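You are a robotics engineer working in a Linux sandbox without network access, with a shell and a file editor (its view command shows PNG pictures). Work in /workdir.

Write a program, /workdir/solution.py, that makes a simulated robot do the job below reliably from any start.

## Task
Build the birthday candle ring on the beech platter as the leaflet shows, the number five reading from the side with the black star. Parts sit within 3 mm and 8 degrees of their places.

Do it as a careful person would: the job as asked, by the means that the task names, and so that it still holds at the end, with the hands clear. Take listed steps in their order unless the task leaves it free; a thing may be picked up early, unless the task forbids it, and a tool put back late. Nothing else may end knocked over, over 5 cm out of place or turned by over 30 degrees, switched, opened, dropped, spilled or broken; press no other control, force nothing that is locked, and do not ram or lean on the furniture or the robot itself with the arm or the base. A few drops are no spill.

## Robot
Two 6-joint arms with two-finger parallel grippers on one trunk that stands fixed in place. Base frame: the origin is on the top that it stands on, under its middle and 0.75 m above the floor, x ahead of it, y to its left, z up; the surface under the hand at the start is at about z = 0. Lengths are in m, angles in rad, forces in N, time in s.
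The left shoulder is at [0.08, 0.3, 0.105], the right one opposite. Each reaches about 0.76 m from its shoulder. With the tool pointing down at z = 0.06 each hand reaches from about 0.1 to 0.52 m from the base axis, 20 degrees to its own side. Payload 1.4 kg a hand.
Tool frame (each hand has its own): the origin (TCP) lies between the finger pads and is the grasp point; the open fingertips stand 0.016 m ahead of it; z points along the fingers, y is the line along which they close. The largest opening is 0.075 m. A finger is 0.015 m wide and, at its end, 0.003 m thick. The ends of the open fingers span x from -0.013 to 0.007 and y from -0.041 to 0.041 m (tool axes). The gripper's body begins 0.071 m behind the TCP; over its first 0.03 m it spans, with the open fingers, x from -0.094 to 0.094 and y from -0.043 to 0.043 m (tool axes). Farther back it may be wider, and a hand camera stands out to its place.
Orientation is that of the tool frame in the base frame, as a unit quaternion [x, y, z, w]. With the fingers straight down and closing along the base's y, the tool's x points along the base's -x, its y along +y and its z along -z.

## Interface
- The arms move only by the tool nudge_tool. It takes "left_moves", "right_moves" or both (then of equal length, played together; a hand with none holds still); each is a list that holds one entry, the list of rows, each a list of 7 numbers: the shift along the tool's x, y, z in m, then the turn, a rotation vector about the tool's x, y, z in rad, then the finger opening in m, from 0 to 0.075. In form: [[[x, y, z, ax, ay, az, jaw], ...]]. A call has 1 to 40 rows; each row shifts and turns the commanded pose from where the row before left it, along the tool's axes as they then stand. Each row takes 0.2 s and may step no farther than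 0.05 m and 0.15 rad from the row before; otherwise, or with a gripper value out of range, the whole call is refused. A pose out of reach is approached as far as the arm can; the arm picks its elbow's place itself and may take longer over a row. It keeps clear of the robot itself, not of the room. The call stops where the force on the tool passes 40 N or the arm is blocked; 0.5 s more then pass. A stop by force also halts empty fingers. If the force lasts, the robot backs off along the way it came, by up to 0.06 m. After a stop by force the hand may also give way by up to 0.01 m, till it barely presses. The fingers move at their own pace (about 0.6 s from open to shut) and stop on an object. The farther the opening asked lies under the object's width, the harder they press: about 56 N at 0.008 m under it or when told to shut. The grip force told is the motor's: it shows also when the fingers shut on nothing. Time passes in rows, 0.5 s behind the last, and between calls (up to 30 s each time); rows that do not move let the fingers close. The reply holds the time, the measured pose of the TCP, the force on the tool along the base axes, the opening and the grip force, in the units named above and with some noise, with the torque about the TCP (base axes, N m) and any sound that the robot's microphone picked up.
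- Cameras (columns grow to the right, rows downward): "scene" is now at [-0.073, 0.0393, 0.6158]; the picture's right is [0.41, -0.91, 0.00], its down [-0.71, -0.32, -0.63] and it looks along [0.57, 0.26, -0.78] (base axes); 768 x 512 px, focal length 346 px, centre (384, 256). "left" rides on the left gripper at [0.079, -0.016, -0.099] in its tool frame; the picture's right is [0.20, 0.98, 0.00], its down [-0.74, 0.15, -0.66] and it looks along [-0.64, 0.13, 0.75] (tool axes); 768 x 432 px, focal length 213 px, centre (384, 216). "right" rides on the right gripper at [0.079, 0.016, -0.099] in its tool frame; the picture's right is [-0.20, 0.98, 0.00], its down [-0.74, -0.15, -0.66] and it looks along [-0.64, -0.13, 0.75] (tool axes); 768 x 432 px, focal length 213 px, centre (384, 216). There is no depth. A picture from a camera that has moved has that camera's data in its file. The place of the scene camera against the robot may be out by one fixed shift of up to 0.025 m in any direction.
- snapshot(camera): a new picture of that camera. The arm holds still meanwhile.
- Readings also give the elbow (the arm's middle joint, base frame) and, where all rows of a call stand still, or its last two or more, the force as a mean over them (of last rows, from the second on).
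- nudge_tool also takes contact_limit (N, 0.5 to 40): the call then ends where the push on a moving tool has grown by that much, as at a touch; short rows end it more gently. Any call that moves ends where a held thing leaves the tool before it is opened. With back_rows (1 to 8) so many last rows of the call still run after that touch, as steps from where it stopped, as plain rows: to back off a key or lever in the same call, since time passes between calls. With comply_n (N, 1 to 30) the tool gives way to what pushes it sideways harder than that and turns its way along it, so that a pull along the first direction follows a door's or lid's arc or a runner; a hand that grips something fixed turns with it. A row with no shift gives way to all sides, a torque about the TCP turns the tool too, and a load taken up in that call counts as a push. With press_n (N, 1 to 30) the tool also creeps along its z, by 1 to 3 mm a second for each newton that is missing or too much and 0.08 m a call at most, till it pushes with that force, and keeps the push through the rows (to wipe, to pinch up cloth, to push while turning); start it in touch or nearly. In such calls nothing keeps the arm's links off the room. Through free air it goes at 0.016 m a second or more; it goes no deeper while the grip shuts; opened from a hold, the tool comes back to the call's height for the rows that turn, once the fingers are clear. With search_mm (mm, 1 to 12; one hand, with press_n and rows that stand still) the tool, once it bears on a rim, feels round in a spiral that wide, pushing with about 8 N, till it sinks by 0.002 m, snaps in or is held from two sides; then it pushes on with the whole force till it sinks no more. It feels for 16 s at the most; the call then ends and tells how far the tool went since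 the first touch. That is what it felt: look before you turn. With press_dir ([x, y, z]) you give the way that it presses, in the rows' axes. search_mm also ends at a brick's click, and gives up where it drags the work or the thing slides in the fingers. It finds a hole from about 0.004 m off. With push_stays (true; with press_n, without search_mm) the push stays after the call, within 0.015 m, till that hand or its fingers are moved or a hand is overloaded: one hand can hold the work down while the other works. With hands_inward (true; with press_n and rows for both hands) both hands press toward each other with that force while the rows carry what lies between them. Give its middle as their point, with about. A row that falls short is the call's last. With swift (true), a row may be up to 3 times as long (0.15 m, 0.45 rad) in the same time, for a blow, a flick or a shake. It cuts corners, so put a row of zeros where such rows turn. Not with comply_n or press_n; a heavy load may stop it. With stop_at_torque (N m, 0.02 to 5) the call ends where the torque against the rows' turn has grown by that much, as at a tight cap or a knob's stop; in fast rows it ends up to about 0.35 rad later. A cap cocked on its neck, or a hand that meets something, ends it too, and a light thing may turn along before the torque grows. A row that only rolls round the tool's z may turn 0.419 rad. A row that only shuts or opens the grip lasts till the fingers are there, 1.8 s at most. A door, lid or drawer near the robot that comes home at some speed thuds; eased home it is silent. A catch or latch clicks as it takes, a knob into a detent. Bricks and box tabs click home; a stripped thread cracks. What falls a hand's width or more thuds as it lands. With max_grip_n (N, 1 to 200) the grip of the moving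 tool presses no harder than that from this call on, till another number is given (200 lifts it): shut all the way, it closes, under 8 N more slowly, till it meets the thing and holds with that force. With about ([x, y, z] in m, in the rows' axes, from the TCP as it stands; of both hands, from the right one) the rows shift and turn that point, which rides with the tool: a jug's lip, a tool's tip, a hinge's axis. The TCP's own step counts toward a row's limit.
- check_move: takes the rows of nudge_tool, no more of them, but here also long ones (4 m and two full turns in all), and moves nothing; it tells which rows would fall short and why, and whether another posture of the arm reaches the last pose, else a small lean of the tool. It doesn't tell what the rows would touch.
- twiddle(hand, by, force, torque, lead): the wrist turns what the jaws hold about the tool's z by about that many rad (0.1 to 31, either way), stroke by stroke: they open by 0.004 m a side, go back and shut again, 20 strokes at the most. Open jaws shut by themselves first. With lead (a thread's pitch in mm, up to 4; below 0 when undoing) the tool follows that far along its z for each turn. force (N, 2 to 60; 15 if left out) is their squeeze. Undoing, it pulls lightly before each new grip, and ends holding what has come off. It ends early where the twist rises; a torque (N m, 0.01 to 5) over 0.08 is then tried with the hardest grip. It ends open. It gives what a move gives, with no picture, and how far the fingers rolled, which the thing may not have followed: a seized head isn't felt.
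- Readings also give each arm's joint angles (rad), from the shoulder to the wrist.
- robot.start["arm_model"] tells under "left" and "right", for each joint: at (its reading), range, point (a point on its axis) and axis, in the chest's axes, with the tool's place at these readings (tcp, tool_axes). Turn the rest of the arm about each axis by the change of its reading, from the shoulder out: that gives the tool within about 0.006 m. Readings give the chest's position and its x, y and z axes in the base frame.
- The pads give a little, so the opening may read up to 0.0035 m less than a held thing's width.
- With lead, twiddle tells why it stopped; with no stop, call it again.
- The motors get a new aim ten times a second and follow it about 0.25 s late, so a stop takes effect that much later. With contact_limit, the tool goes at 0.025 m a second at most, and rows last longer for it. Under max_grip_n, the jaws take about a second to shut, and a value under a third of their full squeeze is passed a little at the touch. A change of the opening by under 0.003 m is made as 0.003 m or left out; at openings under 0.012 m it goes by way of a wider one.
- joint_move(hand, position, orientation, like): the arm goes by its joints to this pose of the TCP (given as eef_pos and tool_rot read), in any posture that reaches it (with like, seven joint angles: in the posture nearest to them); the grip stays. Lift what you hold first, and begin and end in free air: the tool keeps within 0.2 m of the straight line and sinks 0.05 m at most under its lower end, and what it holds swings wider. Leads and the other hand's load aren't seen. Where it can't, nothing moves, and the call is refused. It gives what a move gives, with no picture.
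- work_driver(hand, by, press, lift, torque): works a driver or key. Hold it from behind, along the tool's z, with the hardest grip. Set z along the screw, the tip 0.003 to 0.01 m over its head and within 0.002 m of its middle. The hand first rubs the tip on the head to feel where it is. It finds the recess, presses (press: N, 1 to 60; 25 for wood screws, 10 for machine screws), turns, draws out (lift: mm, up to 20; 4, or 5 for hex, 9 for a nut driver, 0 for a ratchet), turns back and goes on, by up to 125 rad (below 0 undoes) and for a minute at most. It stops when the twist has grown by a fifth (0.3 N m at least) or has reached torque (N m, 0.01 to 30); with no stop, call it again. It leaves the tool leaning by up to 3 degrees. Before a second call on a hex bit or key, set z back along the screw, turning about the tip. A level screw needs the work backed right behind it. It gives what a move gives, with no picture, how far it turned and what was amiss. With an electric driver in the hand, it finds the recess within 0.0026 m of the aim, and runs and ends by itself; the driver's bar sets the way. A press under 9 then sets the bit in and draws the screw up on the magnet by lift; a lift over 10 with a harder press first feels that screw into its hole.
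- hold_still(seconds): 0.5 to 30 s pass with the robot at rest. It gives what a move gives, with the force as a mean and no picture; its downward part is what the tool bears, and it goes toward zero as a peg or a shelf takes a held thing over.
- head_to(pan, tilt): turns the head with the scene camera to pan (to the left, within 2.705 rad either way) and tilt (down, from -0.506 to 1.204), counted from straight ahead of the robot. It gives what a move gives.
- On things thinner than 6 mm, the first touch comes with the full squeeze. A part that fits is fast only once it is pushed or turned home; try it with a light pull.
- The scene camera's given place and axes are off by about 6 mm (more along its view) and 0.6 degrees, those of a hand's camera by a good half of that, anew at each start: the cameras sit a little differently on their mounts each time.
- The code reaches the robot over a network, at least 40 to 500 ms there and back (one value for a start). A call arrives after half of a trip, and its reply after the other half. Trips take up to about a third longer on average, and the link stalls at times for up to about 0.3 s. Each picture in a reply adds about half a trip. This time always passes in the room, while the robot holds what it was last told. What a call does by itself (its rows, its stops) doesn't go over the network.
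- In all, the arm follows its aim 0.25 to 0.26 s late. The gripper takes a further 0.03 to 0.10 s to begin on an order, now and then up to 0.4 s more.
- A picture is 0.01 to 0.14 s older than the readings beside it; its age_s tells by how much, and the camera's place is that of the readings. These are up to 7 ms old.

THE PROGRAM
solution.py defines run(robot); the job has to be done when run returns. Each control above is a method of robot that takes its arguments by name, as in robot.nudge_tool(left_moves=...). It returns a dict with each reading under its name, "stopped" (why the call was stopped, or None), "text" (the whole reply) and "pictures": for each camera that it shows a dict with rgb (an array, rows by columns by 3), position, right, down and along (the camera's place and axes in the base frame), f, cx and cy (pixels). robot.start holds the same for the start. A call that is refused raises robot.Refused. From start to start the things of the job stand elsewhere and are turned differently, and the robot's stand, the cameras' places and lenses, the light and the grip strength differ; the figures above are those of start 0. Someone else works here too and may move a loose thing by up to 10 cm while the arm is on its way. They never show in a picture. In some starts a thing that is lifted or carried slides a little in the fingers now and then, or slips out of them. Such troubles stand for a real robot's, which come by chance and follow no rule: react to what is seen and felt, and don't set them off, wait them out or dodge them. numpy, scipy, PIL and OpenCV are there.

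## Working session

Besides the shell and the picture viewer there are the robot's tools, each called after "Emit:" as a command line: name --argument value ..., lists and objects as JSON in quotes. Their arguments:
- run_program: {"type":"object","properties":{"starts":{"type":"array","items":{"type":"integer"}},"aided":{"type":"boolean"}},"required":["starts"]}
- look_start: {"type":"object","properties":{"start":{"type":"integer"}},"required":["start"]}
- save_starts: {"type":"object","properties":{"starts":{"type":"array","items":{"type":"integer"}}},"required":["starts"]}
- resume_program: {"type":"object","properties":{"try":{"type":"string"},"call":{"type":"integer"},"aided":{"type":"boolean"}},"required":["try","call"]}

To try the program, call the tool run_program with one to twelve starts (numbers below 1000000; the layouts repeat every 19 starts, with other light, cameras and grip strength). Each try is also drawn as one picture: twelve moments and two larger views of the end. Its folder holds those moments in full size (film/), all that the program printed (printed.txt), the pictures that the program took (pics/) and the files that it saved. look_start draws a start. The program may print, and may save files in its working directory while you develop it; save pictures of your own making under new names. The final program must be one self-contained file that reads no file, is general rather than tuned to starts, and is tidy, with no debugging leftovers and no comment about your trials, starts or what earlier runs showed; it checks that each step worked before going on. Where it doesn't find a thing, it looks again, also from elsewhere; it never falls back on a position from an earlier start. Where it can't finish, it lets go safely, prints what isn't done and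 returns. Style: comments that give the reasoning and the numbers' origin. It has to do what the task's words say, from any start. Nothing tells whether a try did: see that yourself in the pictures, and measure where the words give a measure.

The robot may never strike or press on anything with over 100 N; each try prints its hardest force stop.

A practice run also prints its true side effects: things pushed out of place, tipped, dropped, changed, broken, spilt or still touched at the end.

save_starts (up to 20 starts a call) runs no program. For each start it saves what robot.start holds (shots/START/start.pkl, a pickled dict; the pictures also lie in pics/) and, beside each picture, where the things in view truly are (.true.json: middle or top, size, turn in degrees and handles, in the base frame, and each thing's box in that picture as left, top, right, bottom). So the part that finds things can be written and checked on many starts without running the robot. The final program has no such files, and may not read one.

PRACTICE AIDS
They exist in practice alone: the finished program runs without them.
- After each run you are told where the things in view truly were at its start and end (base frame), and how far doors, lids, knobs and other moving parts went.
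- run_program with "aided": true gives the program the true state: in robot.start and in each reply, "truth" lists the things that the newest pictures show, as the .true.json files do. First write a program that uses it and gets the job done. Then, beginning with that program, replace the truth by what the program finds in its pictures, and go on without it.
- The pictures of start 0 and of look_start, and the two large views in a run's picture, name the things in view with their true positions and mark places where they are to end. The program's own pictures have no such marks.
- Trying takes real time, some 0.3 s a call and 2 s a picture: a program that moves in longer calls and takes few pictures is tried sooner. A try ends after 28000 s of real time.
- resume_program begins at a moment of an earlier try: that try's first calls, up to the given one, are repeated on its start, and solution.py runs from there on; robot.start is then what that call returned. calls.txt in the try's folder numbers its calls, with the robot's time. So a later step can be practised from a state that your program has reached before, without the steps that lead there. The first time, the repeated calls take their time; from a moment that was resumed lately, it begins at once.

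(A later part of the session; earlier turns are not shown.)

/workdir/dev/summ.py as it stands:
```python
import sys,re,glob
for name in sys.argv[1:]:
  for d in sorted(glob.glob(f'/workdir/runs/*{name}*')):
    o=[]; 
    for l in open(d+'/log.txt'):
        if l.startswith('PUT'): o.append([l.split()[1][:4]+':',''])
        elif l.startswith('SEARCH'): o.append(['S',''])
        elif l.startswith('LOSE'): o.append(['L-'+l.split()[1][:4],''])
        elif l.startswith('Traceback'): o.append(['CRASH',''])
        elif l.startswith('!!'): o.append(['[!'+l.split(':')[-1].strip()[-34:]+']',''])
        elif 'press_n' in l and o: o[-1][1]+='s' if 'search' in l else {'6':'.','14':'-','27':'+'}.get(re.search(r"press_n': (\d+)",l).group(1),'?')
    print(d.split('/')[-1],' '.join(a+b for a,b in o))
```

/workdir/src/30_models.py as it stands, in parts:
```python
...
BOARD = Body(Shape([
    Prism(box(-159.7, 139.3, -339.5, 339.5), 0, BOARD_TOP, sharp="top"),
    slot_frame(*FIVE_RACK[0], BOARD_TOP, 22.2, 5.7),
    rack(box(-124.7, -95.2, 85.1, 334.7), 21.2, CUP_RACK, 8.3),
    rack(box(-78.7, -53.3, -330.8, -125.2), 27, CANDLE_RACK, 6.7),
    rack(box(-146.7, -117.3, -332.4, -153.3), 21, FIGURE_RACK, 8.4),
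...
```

Emit:
run_program --starts '[57,58,59,60,64,68]'

```text
start 57: the program ran to its end; ended at 299 s after 161 calls; force stops 8, the hardest at 79 N; side effects: none; picture: runs/013_start57/film.png
truly, at the start (base frame, m): beech platter middle [0.313, 0.155, 0.026], turned -89.0 degrees; red ring quarter middle [0.331, -0.079, 0.02], turned -89.0 degrees; yellow ring quarter middle [0.399, 0.392, 0.02], turned -89.0 degrees; green ring quarter middle [0.319, 0.39, 0.02], turned -89.0 degrees; blue ring quarter middle [0.411, -0.077, 0.02], turned -89.0 degrees; candle cup middle [0.195, 0.47, 0.024], turned -89.0 degrees; birthday candle middle [0.25, 0.014, 0.047], turned -89.0 degrees; candle cup middle [0.112, 0.478, 0.013], turned -76.0 degrees; birthday candle middle [0.251, -0.03, 0.047], turned -89.0 degrees; candle cup middle [0.135, 0.274, 0.013], turned 171.0 degrees; birthday candle middle [0.252, -0.074, 0.047], turned -89.0 degrees; birthday candle middle [0.253, -0.118, 0.047], turned -89.0 degrees; birthday candle middle [0.255, -0.162, 0.047], turned -89.0 degrees; heart figure middle [0.185, -0.018, 0.034], turned -89.0 degrees; tree figure middle [0.187, -0.091, 0.038], turned -89.0 degrees; flower figure middle [0.189, -0.164, 0.036], turned -89.0 degrees
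truly, at the end (base frame, m): beech platter middle [0.313, 0.155, 0.026], turned -89.0 degrees; yellow ring quarter middle [0.366, 0.105, 0.038], turned -134.0 degrees; green ring quarter middle [0.319, 0.39, 0.02], turned -89.0 degrees; blue ring quarter middle [0.411, -0.078, 0.02], turned -89.0 degrees; candle cup middle [0.195, 0.47, 0.024], turned -89.0 degrees; birthday candle middle [0.25, 0.014, 0.047], turned -89.0 degrees; candle cup middle [0.112, 0.478, 0.013], turned -76.0 degrees; birthday candle middle [0.251, -0.03, 0.047], turned -89.0 degrees; birthday candle middle [0.252, -0.074, 0.047], turned -89.0 degrees; birthday candle middle [0.253, -0.118, 0.047], turned -89.0 degrees; candle cup middle [0.119, 0.384, 0.013], turned 179.0 degrees; birthday candle middle [0.255, -0.162, 0.047], turned -89.0 degrees; heart figure middle [0.185, -0.018, 0.034], turned -89.0 degrees; tree figure middle [0.187, -0.091, 0.038], turned -89.0 degrees; flower figure middle [0.189, -0.164, 0.036], turned -89.0 degrees; number five middle [0.493, -0.024, 0.025], turned 89.0 degrees
29 red quarter: the red quarter isn't where it was
47 red quarter: the red quarter has slipped out
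148 blue quarter: out of reach
149 blue quarter: no free way
150 blue quarter: no free way
151 blue quarter: no free way
152 blue quarter: no free way
153 blue quarter: no free way
154 blue quarter: no free way
155 blue quarter: no free way
158 blue quarter: out of reach
159 blue quarter: no free way
160 blue quarter: no free way
161 blue quarter: no free way
161 blue quarter: no free way
161 blue quarter: no free way
161 stopped: no free way
161 not done: blue quarter, green quarter, five, cup at 22.5 degrees, cup at -22.5 degrees, cup at 67.5 degrees, cup at -67.5 degrees, cup at -157.5 degrees, flower at 157.5 degrees, tree at -112.5 degrees, heart at 112.5 degrees, candle in the cup at 22.5 degrees, candle in the cup at -22.5 degrees, candle in the cup at 67.5 degrees, candle in the cup at -67.5 degrees, candle in the cup at -157.5 degrees
calls 161 pics 42 time 298.8 cpu 66

start 58: the program ran to its end; ended at 875 s after 510 calls; force stops 0; side effects: none; picture: runs/013_start58/film.png
truly, at the start (base frame, m): beech platter middle [0.3, 0.445, 0.026], turned -90.0 degrees; red ring quarter middle [0.313, 0.21, 0.02], turned -90.0 degrees; yellow ring quarter middle [0.393, 0.68, 0.02], turned -90.0 degrees; green ring quarter middle [0.313, 0.68, 0.02], turned -90.0 degrees; blue ring quarter middle [0.393, 0.21, 0.02], turned -90.0 degrees; candle cup middle [0.127, 0.556, 0.013], turned 124.0 degrees; birthday candle middle [0.234, 0.305, 0.047], turned -90.0 degrees; candle cup middle [0.118, 0.796, 0.013], turned -156.0 degrees; birthday candle middle [0.234, 0.261, 0.047], turned -90.0 degrees; candle cup middle [0.113, 0.72, 0.013], turned -61.0 degrees; birthday candle middle [0.234, 0.217, 0.047], turned -90.0 degrees;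 candle cup middle [0.105, 0.602, 0.012], turned 91.0 degrees; birthday candle middle [0.234, 0.173, 0.047], turned -90.0 degrees; candle cup middle [0.145, 0.667, 0.024], turned 38.0 degrees; birthday candle middle [0.234, 0.129, 0.047], turned -90.0 degrees; heart figure middle [0.484, 0.168, 0.023], turned -44.0 degrees
truly, at the end (base frame, m): beech platter middle [0.3, 0.445, 0.026], turned -90.0 degrees; red ring quarter middle [0.352, 0.497, 0.038], turned -45.0 degrees; yellow ring quarter middle [0.352, 0.393, 0.038], turned -135.0 degrees; green ring quarter middle [0.248, 0.393, 0.038], turned 135.0 degrees; blue ring quarter middle [0.248, 0.497, 0.038], turned 45.0 degrees; candle cup middle [0.331, 0.521, 0.05], turned 111.0 degrees; birthday candle middle [0.234, 0.305, 0.047], turned -90.0 degrees; candle cup middle [0.331, 0.368, 0.05], turned -41.0 degrees; birthday candle middle [0.234, 0.261, 0.047], turned -90.0 degrees; candle cup middle [0.376, 0.476, 0.05], turned -111.0 degrees; birthday candle middle [0.234, 0.217, 0.047], turned -90.0 degrees; candle cup middle [0.105, 0.602, 0.012], turned 91.0 degrees; birthday candle middle [0.234, 0.173, 0.047], turned -90.0 degrees; candle cup middle [0.377, 0.412, 0.05], turned -56.0 degrees; birthday candle middle [0.234, 0.129, 0.047], turned -90.0 degrees; heart figure middle [0.484, 0.168, 0.023], turned -44.0 degrees
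501 cup at -67.5 degrees: the cup at -67.5 degrees doesn't stand as it should
509 cup at -67.5 degrees: the hands can't get at the cup
509 cup at -67.5 degrees: the hands can't get at the cup
509 cup at -67.5 degrees: the hands can't get at the cup
509 cup at -67.5 degrees: the hands can't get at the cup
509 cup at -67.5 degrees: the hands can't get at the cup
509 cup at -67.5 degrees: the hands can't get at the cup
509 cup at -67.5 degrees: the hands can't get at the cup
509 cup at -67.5 degrees: the hands can't get at the cup
509 cup at -67.5 degrees: the hands can't get at the cup
509 cup at -67.5 degrees: the hands can't get at the cup
509 cup at -67.5 degrees: the hands can't get at the cup
509 cup at -67.5 degrees: the hands can't get at the cup
510 not done: cup at -67.5 degrees, cup at -157.5 degrees, flower at 157.5 degrees, tree at -112.5 degrees, heart at 112.5 degrees, candle in the cup at 22.5 degrees, candle in the cup at -22.5 degrees, candle in the cup at 67.5 degrees, candle in the cup at -67.5 degrees, candle in the cup at -157.5 degrees
calls 510 pics 96 time 874.7 cpu 238

start 59: the program ran to its end; ended at 5431 s after 4239 calls; force stops 0; side effects: none; picture: runs/013_start59/film.png
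truly, at the start (base frame, m): beech platter middle [0.315, 0.366, 0.026], turned -89.0 degrees; red ring quarter middle [0.334, 0.131, 0.02], turned -89.0 degrees; yellow ring quarter middle [0.402, 0.603, 0.02], turned -89.0 degrees; green ring quarter middle [0.322, 0.601, 0.02], turned -89.0 degrees; blue ring quarter middle [0.414, 0.133, 0.02], turned -89.0 degrees; candle cup middle [0.16, 0.495, 0.024], turned 175.0 degrees; birthday candle middle [0.253, 0.224, 0.047], turned -89.0 degrees; candle cup middle [0.132, 0.606, 0.013], turned 126.0 degrees; birthday candle middle [0.254, 0.18, 0.047], turned -89.0 degrees; candle cup middle [0.2, 0.573, 0.024], turned -89.0 degrees; birthday candle middle [0.255, 0.136, 0.047], turned -89.0 degrees; candle cup middle [0.094, 0.667, 0.013], turned -98.0 degrees; birthday candle middle [0.256, 0.092, 0.047], turned -89.0 degrees; candle cup middle [0.087, 0.463, 0.013], turned -150.0 degrees; birthday candle middle [0.257, 0.048, 0.047], turned -89.0 degrees; heart figure middle [0.188, 0.193, 0.034], turned -89.0 degrees
truly, at the end (base frame, m): beech platter middle [0.318, 0.367, 0.026], turned -89.0 degrees; red ring quarter middle [0.368, 0.42, 0.038], turned -44.0 degrees; yellow ring quarter middle [0.371, 0.316, 0.038], turned -134.0 degrees; green ring quarter middle [0.267, 0.314, 0.038], turned 135.0 degrees; blue ring quarter middle [0.264, 0.418, 0.038], turned 46.0 degrees; candle cup middle [0.395, 0.336, 0.05], turned -159.0 degrees; birthday candle middle [0.255, 0.136, 0.047], turned -104.0 degrees; candle cup middle [0.393, 0.4, 0.05], turned -126.0 degrees; birthday candle middle [0.257, 0.048, 0.047], turned -115.0 degrees; candle cup middle [0.352, 0.291, 0.05], turned 92.0 degrees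; birthday candle middle [0.392, 0.4, 0.085], turned 1.0 degrees; candle cup middle [0.242, 0.334, 0.05], turned 136.0 degrees; birthday candle middle [0.395, 0.336, 0.085], turned 0.0 degrees; tree figure middle [0.287, 0.289, 0.064], turned 96.0 degrees; number five middle [0.317, 0.367, 0.068], turned -89.0 degrees; spinner arrow middle [0.18, -0.558, 0.018], turned -90.0 degrees
416 cup at -157.5 degrees: the cup at -157.5 degrees doesn't stand as it should
1054 candle in the cup at -67.5 degrees: the candle in the cup at -67.5 degrees doesn't stand as it should
1367 candle in the cup at -67.5 degrees: the candle doesn't go in
1718 candle in the cup at -67.5 degrees: the candle doesn't go in
2187 candle in the cup at -67.5 degrees: the candle doesn't go in
2580 candle in the cup at -67.5 degrees: the candle doesn't go in
3240 cup at 22.5 degrees: the candle doesn't go in
4239 not done: cup at 22.5 degrees, cup at 67.5 degrees, cup at -67.5 degrees, candle in the cup at 22.5 degrees, candle in the cup at 67.5 degrees, candle in the cup at -67.5 degrees, candle in the cup at -157.5 degrees
calls 4239 pics 649 time 5431.4 cpu 1083

start 60: the program ran to its end; ended at 220 s after 135 calls; force stops 1, the hardest at 46 N; side effects: none; picture: runs/013_start60/film.png
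truly, at the start (base frame, m): beech platter middle [0.3, 0.345, 0.026], turned -90.0 degrees; red ring quarter middle [0.313, 0.11, 0.02], turned -90.0 degrees; yellow ring quarter middle [0.393, 0.58, 0.02], turned -90.0 degrees; green ring quarter middle [0.313, 0.58, 0.02], turned -90.0 degrees; blue ring quarter middle [0.393, 0.11, 0.02], turned -90.0 degrees; candle cup middle [0.19, 0.663, 0.024], turned -90.0 degrees; birthday candle middle [0.234, 0.205, 0.047], turned -90.0 degrees; candle cup middle [0.117, 0.461, 0.012], turned 90.0 degrees; birthday candle middle [0.234, 0.161, 0.047], turned -90.0 degrees; candle cup middle [0.463, 0.376, 0.012], turned 89.0 degrees; birthday candle middle [0.234, 0.117, 0.047], turned -90.0 degrees; candle cup middle [0.163, 0.562, 0.024], turned 75.0 degrees; birthday candle middle [0.234, 0.073, 0.047], turned -90.0 degrees; candle cup middle [0.138, 0.716, 0.012], turned -173.0 degrees; birthday candle middle [0.234, 0.029, 0.047], turned -90.0 degrees; heart figure middle [0.371, 0.209, 0.034], turned 175.0 degrees
truly, at the end (base frame, m): beech platter middle [0.3, 0.345, 0.026], turned -90.0 degrees; red ring quarter middle [0.353, 0.398, 0.038], turned -45.0 degrees; yellow ring quarter middle [0.393, 0.579, 0.02], turned -90.0 degrees; green ring quarter middle [0.313, 0.58, 0.02], turned -90.0 degrees; blue ring quarter middle [0.393, 0.11, 0.02], turned -90.0 degrees; candle cup middle [0.19, 0.663, 0.024], turned -90.0 degrees; birthday candle middle [0.234, 0.205, 0.047], turned -90.0 degrees; candle cup middle [0.117, 0.461, 0.012], turned 90.0 degrees; birthday candle middle [0.234, 0.161, 0.047], turned -90.0 degrees; candle cup middle [0.463, 0.376, 0.012], turned 89.0 degrees; birthday candle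 middle [0.234, 0.117, 0.047], turned -90.0 degrees; candle cup middle [0.163, 0.562, 0.024], turned 75.0 degrees; birthday candle middle [0.234, 0.073, 0.047], turned -90.0 degrees; candle cup middle [0.138, 0.716, 0.012], turned -173.0 degrees; birthday candle middle [0.234, 0.029, 0.047], turned -90.0 degrees; heart figure middle [0.371, 0.209, 0.034], turned 175.0 degrees
102 yellow quarter: the hand met something
134 yellow quarter: no free way
135 yellow quarter: no free way
135 yellow quarter: no free way
135 yellow quarter: no free way
135 yellow quarter: no free way
135 yellow quarter: no free way
135 yellow quarter: no free way
135 yellow quarter: no free way
135 yellow quarter: no free way
135 yellow quarter: no free way
135 yellow quarter: no free way
135 yellow quarter: no free way
135 yellow quarter: no free way
135 stopped: no free way
135 not done: yellow quarter, blue quarter, green quarter, five, cup at 22.5 degrees, cup at -22.5 degrees, cup at 67.5 degrees, cup at -67.5 degrees, cup at -157.5 degrees, flower at 157.5 degrees, tree at -112.5 degrees, heart at 112.5 degrees, candle in the cup at 22.5 degrees, candle in the cup at -22.5 degrees, candle in the cup at 67.5 degrees, candle in the cup at -67.5 degrees, candle in the cup at -157.5 degrees
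calls 135 pics 28 time 219.5 cpu 40

start 64: the program ran to its end; ended at 23 s after 5 calls; force stops 0; side effects: none; picture: runs/013_start64/film.png
truly, at the start (base frame, m): beech platter middle [0.3, 0.045, 0.026], turned -90.0 degrees; red ring quarter middle [0.321, -0.157, 0.02], turned -106.0 degrees; yellow ring quarter middle [0.393, 0.28, 0.02], turned -90.0 degrees; green ring quarter middle [0.313, 0.28, 0.02], turned -90.0 degrees; blue ring quarter middle [0.429, -0.172, 0.02], turned -89.0 degrees; candle cup middle [0.111, 0.224, 0.012], turned -90.0 degrees; birthday candle middle [0.234, -0.095, 0.047], turned -90.0 degrees; birthday candle middle [0.234, -0.139, 0.047], turned -90.0 degrees; candle cup middle [0.116, 0.162, 0.013], turned -72.0 degrees; birthday candle middle [0.234, -0.183, 0.047], turned -90.0 degrees; candle cup middle [0.144, 0.282, 0.024], turned 141.0 degrees; birthday candle middle [0.234, -0.227, 0.047], turned -90.0 degrees; candle cup middle [0.472, -0.004, 0.012], turned 89.0 degrees; birthday candle middle [0.234, -0.271, 0.047], turned -90.0 degrees; heart figure middle [0.168, -0.125, 0.034], turned -90.0 degrees; tree figure middle [0.168, -0.198, 0.038], turned -90.0 degrees
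truly, at the end (base frame, m): beech platter middle [0.3, 0.045, 0.026], turned -90.0 degrees; red ring quarter middle [0.321, -0.157, 0.02], turned -106.0 degrees; yellow ring quarter middle [0.393, 0.28, 0.02], turned -90.0 degrees; green ring quarter middle [0.313, 0.28, 0.02], turned -90.0 degrees; blue ring quarter middle [0.429, -0.172, 0.02], turned -89.0 degrees; candle cup middle [0.111, 0.224, 0.012], turned -90.0 degrees; birthday candle middle [0.234, -0.095, 0.047], turned -90.0 degrees; birthday candle middle [0.234, -0.139, 0.047], turned -90.0 degrees; candle cup middle [0.116, 0.162, 0.013], turned -72.0 degrees; birthday candle middle [0.234, -0.183, 0.047], turned -90.0 degrees; candle cup middle [0.144, 0.282, 0.024], turned 141.0 degrees; birthday candle middle [0.234, -0.227, 0.047], turned -90.0 degrees; candle cup middle [0.472, -0.004, 0.012], turned 89.0 degrees; birthday candle middle [0.234, -0.271, 0.047], turned -90.0 degrees; heart figure middle [0.168, -0.125, 0.034], turned -90.0 degrees; tree figure middle [0.168, -0.198, 0.038], turned -90.0 degrees
                                                                                      ~~~~~~~^^^^^^
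  File "solution.py", line 1559, in search
    views = self.turn_to(arm, weights) + self.look_round(arm, weights, 3) + [self.look_from_head()]
            ~~~~~~~~~~~~^^^^^^^^^^^^^^
  File "solution.py", line 1537, in turn_to
    views = self.look_round(arm, np.ones(len(GROUND)) if weights is None else weights, 5)
  File "solution.py", line 1524, in look_round
    views += [view] * view.located
             ~~~~~~~^~~~~~~~~~~~~~
TypeError: can't multiply sequence by non-int of type 'numpy.bool'

calls 5 pics 2 time 22.4 cpu 4

start 68: the program ran to its end; ended at 3965 s after 3904 calls; force stops 0; side effects: none; picture: runs/013_start68/film.png
truly, at the start (base frame, m): beech platter middle [0.304, 0.456, 0.026], turned -89.0 degrees; red ring quarter middle [0.359, 0.277, 0.02], turned 23.0 degrees; yellow ring quarter middle [0.394, 0.692, 0.02], turned -89.0 degrees; green ring quarter middle [0.314, 0.691, 0.02], turned -89.0 degrees; blue ring quarter middle [0.465, 0.17, 0.018], turned 16.0 degrees; candle cup middle [0.144, 0.559, 0.024], turned -152.0 degrees; birthday candle middle [0.24, 0.315, 0.047], turned -89.0 degrees; candle cup middle [0.115, 0.806, 0.013], turned -98.0 degrees; birthday candle middle [0.24, 0.271, 0.047], turned -89.0 degrees; candle cup middle [0.164, 0.633, 0.024], turned -171.0 degrees; birthday candle middle [0.241, 0.227, 0.047], turned -89.0 degrees; candle cup middle [0.146, 0.746, 0.024], turned 99.0 degrees; birthday candle middle [0.241, 0.183, 0.047], turned -89.0 degrees; candle cup middle [0.104, 0.618, 0.013], turned -71.0 degrees; birthday candle middle [0.242, 0.139, 0.047], turned -89.0 degrees; heart figure middle [0.174, 0.285, 0.034], turned -89.0 degrees
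truly, at the end (base frame, m): beech platter middle [0.302, 0.454, 0.026], turned -89.0 degrees; red ring quarter middle [0.353, 0.507, 0.038], turned -43.0 degrees; yellow ring quarter middle [0.355, 0.402, 0.038], turned -133.0 degrees; green ring quarter middle [0.251, 0.4, 0.038], turned 136.0 degrees; blue ring quarter middle [0.249, 0.504, 0.038], turned 47.0 degrees; birthday candle middle [0.24, 0.315, 0.047], turned -89.0 degrees; candle cup middle [0.193, 0.611, 0.024], turned -20.0 degrees; birthday candle middle [0.24, 0.271, 0.047], turned -89.0 degrees; birthday candle middle [0.241, 0.227, 0.047], turned -89.0 degrees; candle cup middle [0.336, 0.377, 0.05], turned -52.0 degrees; birthday candle middle [0.241, 0.183, 0.047], turned -89.0 degrees; candle cup middle [0.379, 0.424, 0.05], turned 47.0 degrees; birthday candle middle [0.242, 0.139, 0.047], turned -89.0 degrees; heart figure middle [0.174, 0.284, 0.034], turned -89.0 degrees; tree figure middle [0.175, 0.211, 0.038], turned -89.0 degrees; flower figure middle [0.176, 0.138, 0.036], turned -89.0 degrees
423 cup at -157.5 degrees: the cup at -157.5 degrees doesn't stand as it should
602 cup at -157.5 degrees: the cup at -157.5 degrees doesn't stand as it should
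896 cup at -157.5 degrees: the cup doesn't go in
1253 cup at -157.5 degrees: the cup doesn't go in
1604 cup at -157.5 degrees: the cup doesn't go in
1913 cup at -157.5 degrees: the cup doesn't go in
2254 cup at -157.5 degrees: the cup doesn't go in
2612 cup at -157.5 degrees: the cup doesn't go in
2952 cup at -157.5 degrees: the cup doesn't go in
3217 cup at -157.5 degrees: the cup doesn't go in
3546 cup at -157.5 degrees: the cup doesn't go in
3862 cup at -157.5 degrees: the cup doesn't go in
3904 not done: cup at -157.5 degrees, flower at 157.5 degrees, tree at -112.5 degrees, heart at 112.5 degrees, candle in the cup at 22.5 degrees, candle in the cup at -22.5 degrees, candle in the cup at 67.5 degrees, candle in the cup at -67.5 degrees, candle in the cup at -157.5 degrees
calls 3904 pics 647 time 3964.6 cpu 416
```

```bash
cd /workdir
python3 dev/summ.py 013 | cut -c1-900
```

```text
013_start57 S L-red [!the red quarter isn't where it was] S red: L-red [!the red quarter has slipped out] S red:.- yell:.- [!out of reach] [!no free way] [!no free way] [!no free way] [!no free way] [!no free way] [!no free way] [!no free way] [!out of reach] [!no free way] [!no free way] [!no free way] [!no free way] [!no free way] [!no free way] [!andle in the cup at -157.5 degrees]
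013_start58 S red:.- yell:.- blue:.- gree:.- five:.- cup:.- cup:.- cup:.- cup:.- L-cup [!degrees doesn't stand as it should] S [!the hands can't get at the cup] [!the hands can't get at the cup] [!the hands can't get at the cup] [!the hands can't get at the cup] [!the hands can't get at the cup] [!the hands can't get at the cup] [!the hands can't get at the cup] [!the hands can't get at the cup] [!the hands can't get at the cup] [!the hands can't get at the cup] [!the hands can't get at the cup] [!the hands can't get at the cup] [!andle in the cup at -157.5 degrees]
013_start59 S red:.- yell:.- blue:.- gree:.- five:.- cup:.- cup:.- cup:.- cup:.- cup:.- L-cup [!degrees doesn't stand as it should] S flow:.-....-..- tree:.-..- hear:.- cand:.- cand:..- cand:...- cand:.- L-cand [!degrees doesn't stand as it should] S cand:.-.-...-.....-.. [!the candle doesn't go in] top: rack:.- cand:.-.-.-.-........ [!the candle doesn't go in] rack:.- cand:.-.-.-.-...-..... [!the candle doesn't go in] rack:..- cand:.-.-.....-..... [!the candle doesn't go in] rack: L-cup....-.....- S L-cup L-cand L-cup L-cand rack:.- rack:.- rack:.-+.-+ rack:.- rack:.-+.-+.-+.-+.-+.-+.-+.-+.-+.-+.-+.-+ [!the candle doesn't go in] rack:.-+.-+.-+.-+.-+.-+.-+.-+.-+.-+.-+.-+ rack:.-+.-+.-+.-+.-+.-+.-+.-+.-+.-+.-+.-+ rack:.-+ rack:.- rack:.-+ rack:.- rack:.-+.-+.-+.-+ rack:.- rack:.-+ rack:.- rack:.- [!andle in the cup at -157.5 degrees]
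013_start60 S red:.- yell: [!the hand met something] top:. [!no free way] [!no free way] [!no free way] [!no free way] [!no free way] [!no free way] [!no free way] [!no free way] [!no free way] [!no free way] [!no free way] [!no free way] [!no free way] [!no free way] [!andle in the cup at -157.5 degrees]
013_start64 S CRASH
013_start68 S red:.- yell:.- blue:.- gree:.-- five:.- cup:.- cup:.- cup:.- cup:.- cup:.- L-cup [!degrees doesn't stand as it should] S L-tree cup:..-..-.-..- L-cup [!degrees doesn't stand as it should] S cup:.-.-.....-..... [!the cup doesn't go in] top:. cup:.....-....-... [!the cup doesn't go in] top: rack:.- cup:.-+.-+.-+.-+.-+.-+.-+.-+.-+.-+.-+.-+ [!the cup doesn't go in] rack:..- cup:.-.-.-.-..-......- [!the cup doesn't go in] rack:. cup:....-.-....-.-.. [!the cup doesn't go in] rack:.- cup:.-.-.-......-... [!the cup doesn't go in] rack:.- cup:.-...-.....-... [!the cup doesn't go in] rack:.- cup:.-........-...- [!the cup doesn't go in] rack:.- cup:..-..........- [!the cup doesn't go in] rack:.- cup:..-..-.-.......- [!the cup doesn't go in] rack:.- [!andle in the cup at -157.5 degrees]
```

```bash
cd /workdir; grep -n "" runs/013_start57/log.txt | sed -n '26,80p' | cut -c1-210
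```

```text
26:   c25 t90 l rows17  tool[-173.7   11.7  133.7] gap75.0 F[ 2.7 -1.6  2.2]  
27:  look c26 p13 sup0.78 n1460 blur1.01 trim [ 0.9  0.6 -0.1] [ 0.3 -0.1  0. ] cpu0.4 
28:  look c27 p14 sup0.84 n1405 blur0.86 head cpu0.2 
29:  found red quarter [  12.6 -234.9   20. ] tilt 0 yaw 0 sup 0.92 paint 0.94 None
30:  found yellow quarter [ 92.6 235.1  19.9] tilt 0 yaw 0 sup 0.84 paint 0.94 None
31:  found blue quarter [  92.8 -235.3   19.7] tilt 0 yaw 0 sup 0.93 paint 0.83 None
32:  found green quarter [ 12.4 235.   19.9] tilt 0 yaw 0 sup 0.86 paint 0.95 None
33:  found five [ 176.1 -183.7   24.3] tilt 57 yaw 179 sup 0.81 paint 0.80 None
34:  found cup [-109.8  318.4   24. ] tilt 0 yaw 0 sup 0.92 paint 0.76 None
35:  found cup [-174.8  190.1   13.1] tilt 0 yaw -1 sup 0.92 paint 0.90 None
36:  found cup [-174.7  123.1   13.1] tilt 0 yaw 0 sup 0.85 paint 0.85 None
37:  found cup [-192.5  327.9   13.1] tilt 0 yaw 1 sup 0.93 paint 0.82 None
38:  found flower [-132.1 -315.8   36.1] tilt 0 yaw -180 sup 0.66 paint 0.84 None
39:  found tree [-132.  -242.8   37.2] tilt 0 yaw -0 sup 0.78 paint 0.85 None
40:  found heart [-131.9 -170.    34.5] tilt 0 yaw 0 sup 0.78 paint 0.89 None
41:  found candle [ -66.  -140.    48.6] tilt 0 yaw 0 sup 0.71 paint 0.84 None
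42:  found candle [ -66.  -184.    48.5] tilt 0 yaw -1 sup 0.66 paint 0.78 None
43:  found candle [ -65.9 -227.9   48.6] tilt 0 yaw -0 sup 0.65 paint 0.76 None
44:  found candle [ -66.  -271.9   48.6] tilt 0 yaw 1 sup 0.75 paint 0.74 None
45:  found candle [ -66.  -316.    48.6] tilt 0 yaw -1 sup 0.82 paint 0.87 None
46:  found cup [-187.9  233.6   13.2] tilt 0 yaw -2 sup 0.79 paint 0.80 None
47:  still missing [] leaflet [196.5 -39. ] cpu 35
48:TAKE red quarter [  12.6 -234.9   20. ] -> red quarter left cost 1.4 tooltilt 15 spot [ 0.   0.  11.5] grip [ 7.  0. 10.] cpu 38
49:   c28 t100 l rows19  tool[  24.1 -228.6   55.5] gap45.0 F[ 5.1 -7.3  0.5]  
50:  look c29 p15 sup0.63 n1735 blur1.01 trim [0.3 0.5 0. ] [ 0.5 -0.4 -0.1] cpu0.4 
51:LOSE red quarter [  12.6 -234.9   20. ] None
52:  easure red quarter [0. 0. 0.] [0. 0. 0.] sup 0.05 0.06 0.05 0.04 0.05 0.08 0.04 0.04 n 356 at [  15.  -234.9   11. ] tilt 0.1
53:!! red quarter: the red quarter isn't where it was
54:   c30 t103 l rows8  tool[  25.6 -230.9  127.8] gap45.0 F[-4.9  6.9 -3.8]  
55:SEARCH ['red quarter']
56:   c31 t108 l rows20  tool[-103.4 -266.   158.8] gap45.0 F[ 0.6 -7.5  2.7]  
57:  look c32 p16 sup0.74 n1889 blur1.05 trim [-0.8  0.6 -1.1] [ 0.4 -0.2  0. ] cpu0.3 
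58:   c33 t112 l rows16  tool[-67.2  29.4 134.1] gap45.0 F[-0.6 -3.1  2.9]  
59:  look c34 p17 sup0.77 n1688 blur1.03 trim [-0.3 -0.5  0.1] [-0.1 -0.1  0.1] cpu0.4 
60:   c35 t116 l rows13  tool[ -59.9 -155.7  144. ] gap45.0 F[-1.6  5.4 -2. ]  
61:  look c36 p18 sup0.81 n1832 blur1.05 trim [-0.2  0.5  0.6] [ 0.1 -0.1  0.2] cpu0.5 
62:  look c37 p19 sup0.79 n1104 blur0.86 head cpu0.2 
63:  found red quarter [   3.7 -263.8   19.8] tilt 0 yaw -0 sup 0.90 paint 0.84 None
64:  still missing [] leaflet [196.5 -39. ] cpu 3
65:TAKE red quarter [   3.7 -263.8   19.8] -> red quarter left cost 1.5 tooltilt 15 spot [ 0.   0.  11.5] grip [ 7.  0. 10.] cpu 42
66:   c38 t125 l rows25  tool[   9.4 -261.2   54.8] gap45.0 F[ 4.4 -5.8  1.5]  
67:  look c39 p20 sup0.73 n1825 blur1.03 trim [1.1 1.2 0.4] [ 0.4 -0.5  0.1] cpu0.4 
68:  easure red quarter [-0.1 -0.1  0.2] [-0.1 -0.1 -0.2] sup 0.82 0.81 0.81 0.81 0.82 0.81 0.81 0.81 n 351 at [   6.  -263.9   11. ] tilt 0.0
69:   c40 t127 l rows1  tool[  13.3 -261.    57.9] gap45.0 F[-3.4  4.8 -1.8]  
70:   c41 t128 l rows6 {'contact_limit': 10} tool[  13.4 -260.5   48.8] gap45.0 F[ 2.1 -3.7 -0.8] stopped in row 4 (left hand): the force on the tool changed by as much as was asked; the commanded pose now li 
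71:   c42 t130 l rows4 {'contact_limit': 10} tool[  13.5 -262.1   34. ] gap45.0 F[-4.7  6.6 -0.6]  
72:   c43 t131 l rows1  tool[  12.5 -260.8   31.6] gap45.0 F[ 3.  -4.2  0.3]  
73:   c44 t132 l rows3 {'max_grip_n': 60} tool[  12.8 -261.7   32.8] gap34.2 F[ 1.3 -1.3  0.4]  
74:  look c45 p21 sup0.70 n1405 blur1.03 trim [0.9 0.5 0.7] [ 0.3 -0.4 -0.1] cpu0.4 
75:  STAND   red quarter [-0.2 -1.5  0.1] [ 1.6  0.1 -0.4] sup 0.45 0.50 n 379 at [   5.8 -265.4   11.1] tilt 1.6
76:   c46 t135 l rows5  tool[  12.3 -262.3   56.6] foot[   5.3 -264.6   34.1] gap34.2 F[-4.6  7.3 -2.6]  
77:PUT red quarter [53.7 53.7 29.2] rim 34.2
78:   c47 t137 l rows19  tool[  60.7 -172.2   74.2] foot[  54.2 -176.2   51.8] gap0.0 F[-0.9 -0.3  0.1] stopped in row 6 (left hand): the held thing left the tool; the commanded pose is now the measured one 
79:LOSE red quarter [  52.  -176.9   60.8] None
80:!! red quarter: the red quarter has slipped out
```

```bash
cd /workdir; grep -n "" runs/013_start57/log.txt | sed -n '81,125p' | grep -v "look c" | cut -c1-200; echo ...; grep -n "TAKE blue" runs/013_start57/log.txt | head -2; tail -42 runs/013_start57/log.txt | head -26 | cut -c1-230
```

```text
81:   c48 t139 l rows2  tool[  60.7 -172.3   74.2] gap45.3 F[-0.6  1.8 -0.5]  
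82:   c49 t141 l rows7  tool[  62.1 -174.   125.6] gap45.3 F[-5.8  6.  -2. ]  
83:SEARCH ['red quarter']
84:   c50 t144 l rows14  tool[-53.   10.3 181.2] gap45.3 F[ 1.4 -2.5  2.5]  
86:   c52 t147 l rows7  tool[ 28.7 -22.4 148. ] gap45.3 F[-3.8  0.6 -2.4]  
88:   c54 t151 l rows10  tool[-73.6 -63.6 168.6] gap45.3 F[ 3.1 -1.7  1.6]  
91:  found red quarter [  35.8 -213.2   20. ] tilt 0 yaw 7 sup 0.90 paint 0.78 None
92:  still missing [] leaflet [196.5 -39. ] cpu 3
93:TAKE red quarter [  35.8 -213.2   20. ] -> red quarter left cost 1.6 tooltilt 7 spot [ 0.   0.  11.5] grip [ 7.  0. 10.] cpu 46
94:   c57 t158 l rows15  tool[  41.9 -211.3   56.2] gap45.3 F[ 6.4 -7.1  1.4]  
96:  easure red quarter [-0.  -0.3 -0. ] [-0.1  0.1 -0.2] sup 0.86 0.86 0.86 0.86 0.86 0.85 0.86 0.86 n 364 at [  38.1 -213.2   11. ] tilt 0.0
97:   c59 t159 l rows1  tool[  44.2 -211.    57.6] gap45.3 F[ 4.  -4.7  1. ]  
98:   c60 t161 l rows6 {'contact_limit': 10} tool[  45.5 -210.9   34.5] gap45.3 F[ 1.1 -0.9  2. ]  
99:   c61 t162 l rows1  tool[  45.2 -210.3   31.1] gap45.3 F[-3.5  4.9 -1.9]  
100:   c62 t163 l rows3 {'max_grip_n': 60} tool[  45.6 -211.4   32.5] gap34.2 F[-0.1  0.5  0.2]  
102:  STAND   red quarter [ 2.2 -0.2  0. ] [-0.2 -0.2  1. ] sup 0.55 0.56 n 386 at [  40.3 -213.4   11. ] tilt 0.3
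103:   c64 t166 l rows5  tool[  47.7 -211.4   58.3] foot[  41.  -213.4   36.4] gap34.2 F[-5.   5.2 -1.1]  
104:PUT red quarter [53.7 53.7 29.2] rim 34.2
105:   c65 t170 l rows16  tool[56.4 60.1 76.1] foot[51.6 54.5 54.3] gap34.2 F[ 4.4 -1.4  0.1]  
107:  air   red quarter [ 0. -0.  0.] [-0. -0.  0.] sup 0.59 0.60 n 384 at [53.6 53.7 54.9] tilt 0.7
108:  easure_carrier platter [-0.  0.  0.] [ 0.  0. -0.] sup 0.69 n 558 at [-0.  0.  0.] tilt 0.0
109:   c67 t172 l rows4 {'contact_limit': 10} tool[57.6 59.5 58.9] foot[53.2 53.9 37. ] gap34.2 F[ 2.7 -0.4  1.2]  
110:   c68 t173 l rows1  tool[57.8 59.4 58.6] foot[53.4 53.8 36.7] gap33.9 F[-3.4  0.7 -0.5]  
111:   c69 t174 l rows1  tool[58.7 58.7 57.5] foot[54.3 53.1 35.7] gap33.9 F[-3.   1.8 -0.1]  
112:   c70 t175 l rows1  tool[58.  58.9 57.3] foot[53.6 53.2 35.5] gap33.9 F[ 2.7 -1.1  0.6]  
113:   c71 t176 l rows1  tool[58.  58.9 57.4] foot[53.6 53.3 35.6] gap33.9 F[ 0.1  0.  -1.6]  
114:   c72 t177 l rows1  tool[58.1 59.2 57.4] foot[53.7 53.6 35.6] gap33.9 F[-0.8  0.  -1.1]  
116:  air   red quarter [ 0. -0.  0.] [-0. -0.  0.] sup 0.64 0.65 n 389 at [53.6 51.5 35.8] tilt 0.2
117:  easure_carrier platter [-0.  0.  0.] [ 0.  0. -0.] sup 0.60 n 565 at [-0.  0.  0.] tilt 0.0
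118:   c74 t178 l rows1  tool[58.3 59.1 57.4] foot[53.8 53.6 35.6] gap33.9 F[-4.2  0.7 -1.3]  
119:   c75 t179 l rows1  tool[57.9 59.4 57.3] foot[53.4 53.8 35.5] gap33.9 F[ 3.2 -1.4  0.4]  
120:   c76 t180 l rows1  tool[57.9 60.2 57.2] foot[53.5 54.6 35.4] gap33.9 F[-0.2 -1.3  0.1]  
121:   c77 t181 l rows1  tool[58.4 59.7 57.8] foot[54.  54.1 36. ] gap33.9 F[-2.6  0.5 -0.4]  
122:   c78 t182 l rows1  tool[58.9 59.2 57.7] foot[54.4 53.7 36. ] gap33.9 F[-4.1  1.3 -1.7]  
123:   c79 t183 l rows1  tool[58.5 58.8 57.8] foot[54.  53.2 36.1] gap33.9 F[0.5 0.2 1. ]  
124:   c80 t184 l rows1  tool[57.4 59.7 56.8] foot[53.  54.2 35. ] gap33.9 F[ 4.4 -1.2  1.6]  
125:   c81 t184 l rows1  tool[58.4 60.1 57.6] foot[54.  54.5 35.8] gap33.9 F[-2.3 -0.4 -1.3]  
...
219:TAKE blue quarter [  92.8 -235.3   19.7] -> blue quarter left cost 1.9 tooltilt 15 spot [ 0.   0.  11.5] grip [ 7.  0. 10.] cpu 54
225:TAKE blue quarter [  92.6 -235.    20. ] -> blue quarter left cost 1.7 tooltilt 15 spot [ 0.   0.  11.5] grip [ 7.  0. 10.] cpu 54
   c149 t269 l rows8  tool[ 116.7 -244.    55.2] gap45.0 F[ 1.5 -1.1 -3.4] stopped in row 5 (left hand): the force on the tool passed its limit at 47 N (the readings are from after the  
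TAKE blue quarter [  92.6 -235.    20. ] -> blue quarter left cost 1.7 tooltilt 15 spot [ 0.   0.  11.5] grip [ 7.  0. 10.] cpu 54
!! blue quarter: no free way
   c150 t271 l rows7  tool[ 115.9 -243.7   55.6] gap45.0 F[-0.7  2.1 -4.7] stopped in row 2 (left hand): the force on the tool passed its limit at 40 N (the readings are from after the  
TAKE blue quarter [  92.6 -235.    20. ] -> blue quarter left cost 1.7 tooltilt 15 spot [ 0.   0.  11.5] grip [ 7.  0. 10.] cpu 55
!! blue quarter: no free way
   c151 t273 l rows7  tool[ 114.  -242.2   50.6] gap45.0 F[-2.8  3.1 -6.6] stopped in row 2 (left hand): the force on the tool passed its limit at 43 N (the readings are from after the  
TAKE blue quarter [  92.6 -235.    20. ] -> blue quarter left cost 1.7 tooltilt 15 spot [ 0.   0.  11.5] grip [ 7.  0. 10.] cpu 56
!! blue quarter: no free way
   c152 t276 l rows7  tool[ 116.8 -245.5   63.3] gap45.0 F[ 1.8 -2.2 -4.3] stopped in row 4 (left hand): the force on the tool passed its limit at 40 N (the readings are from after the  
TAKE blue quarter [  92.6 -235.    20. ] -> blue quarter left cost 1.7 tooltilt 15 spot [ 0.   0.  11.5] grip [ 7.  0. 10.] cpu 57
!! blue quarter: no free way
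   c153 t278 l rows6  tool[ 111.6 -239.4  116.4] gap45.0 F[ 5.3 -6.1 -0.4]  
TAKE blue quarter [  92.6 -235.    20. ] -> blue quarter left cost 1.7 tooltilt 15 spot [ 0.   0.  11.5] grip [ 7.  0. 10.] cpu 58
!! blue quarter: no free way
   c154 t281 l rows3  tool[ 115.6 -243.3   93.9] gap45.0 F[ 0.8 -0.4 -3.8] stopped in row 2 (left hand): the force on the tool passed its limit at 40 N (the readings are from after the  
TAKE blue quarter [  92.6 -235.    20. ] -> blue quarter left cost 1.7 tooltilt 15 spot [ 0.   0.  11.5] grip [ 7.  0. 10.] cpu 58
!! blue quarter: no free way
   c155 t283 l rows3  tool[ 115.8 -244.    90.8] gap45.0 F[ 3.9 -3.1  0.6] stopped in row 3 (left hand): the force on the tool passed its limit at 40 N (the readings are from after the  
TAKE blue quarter [  92.6 -235.    20. ] -> blue quarter left cost 1.7 tooltilt 15 spot [ 0.   0.  11.5] grip [ 7.  0. 10.] cpu 59
!! blue quarter: no free way
   c156 t286 l rows4  tool[ 112.2 -240.    70.9] gap45.0 F[ 5.3 -4.4  0.7] stopped in row 3 (left hand): the force on the tool passed its limit at 40 N (the readings are from after the  
TAKE blue quarter [  92.6 -235.    20. ] -> blue quarter left cost 1.7 tooltilt 15 spot [ 0.   0.  11.5] grip [ 7.  0. 10.] cpu 60
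   c157 t288 l rows4  tool[ 105.9 -232.7   60.3] gap45.0 F[ 2.8 -1.7  0.9]  
  look c158 p42 sup0.75 n1356 blur1.01 trim [-4.1  5.3 -1.6] [ 0.2 -0.2 -0. ] cpu0.9 
  easure blue quarter [ 0.  -0.1  0. ] [ 0.  -0.   0.1] sup 0.85 0.85 0.85 0.84 0.85 0.85 0.85 0.85 n 344 at [  95.1 -235.1   11. ] tilt 0.1
```

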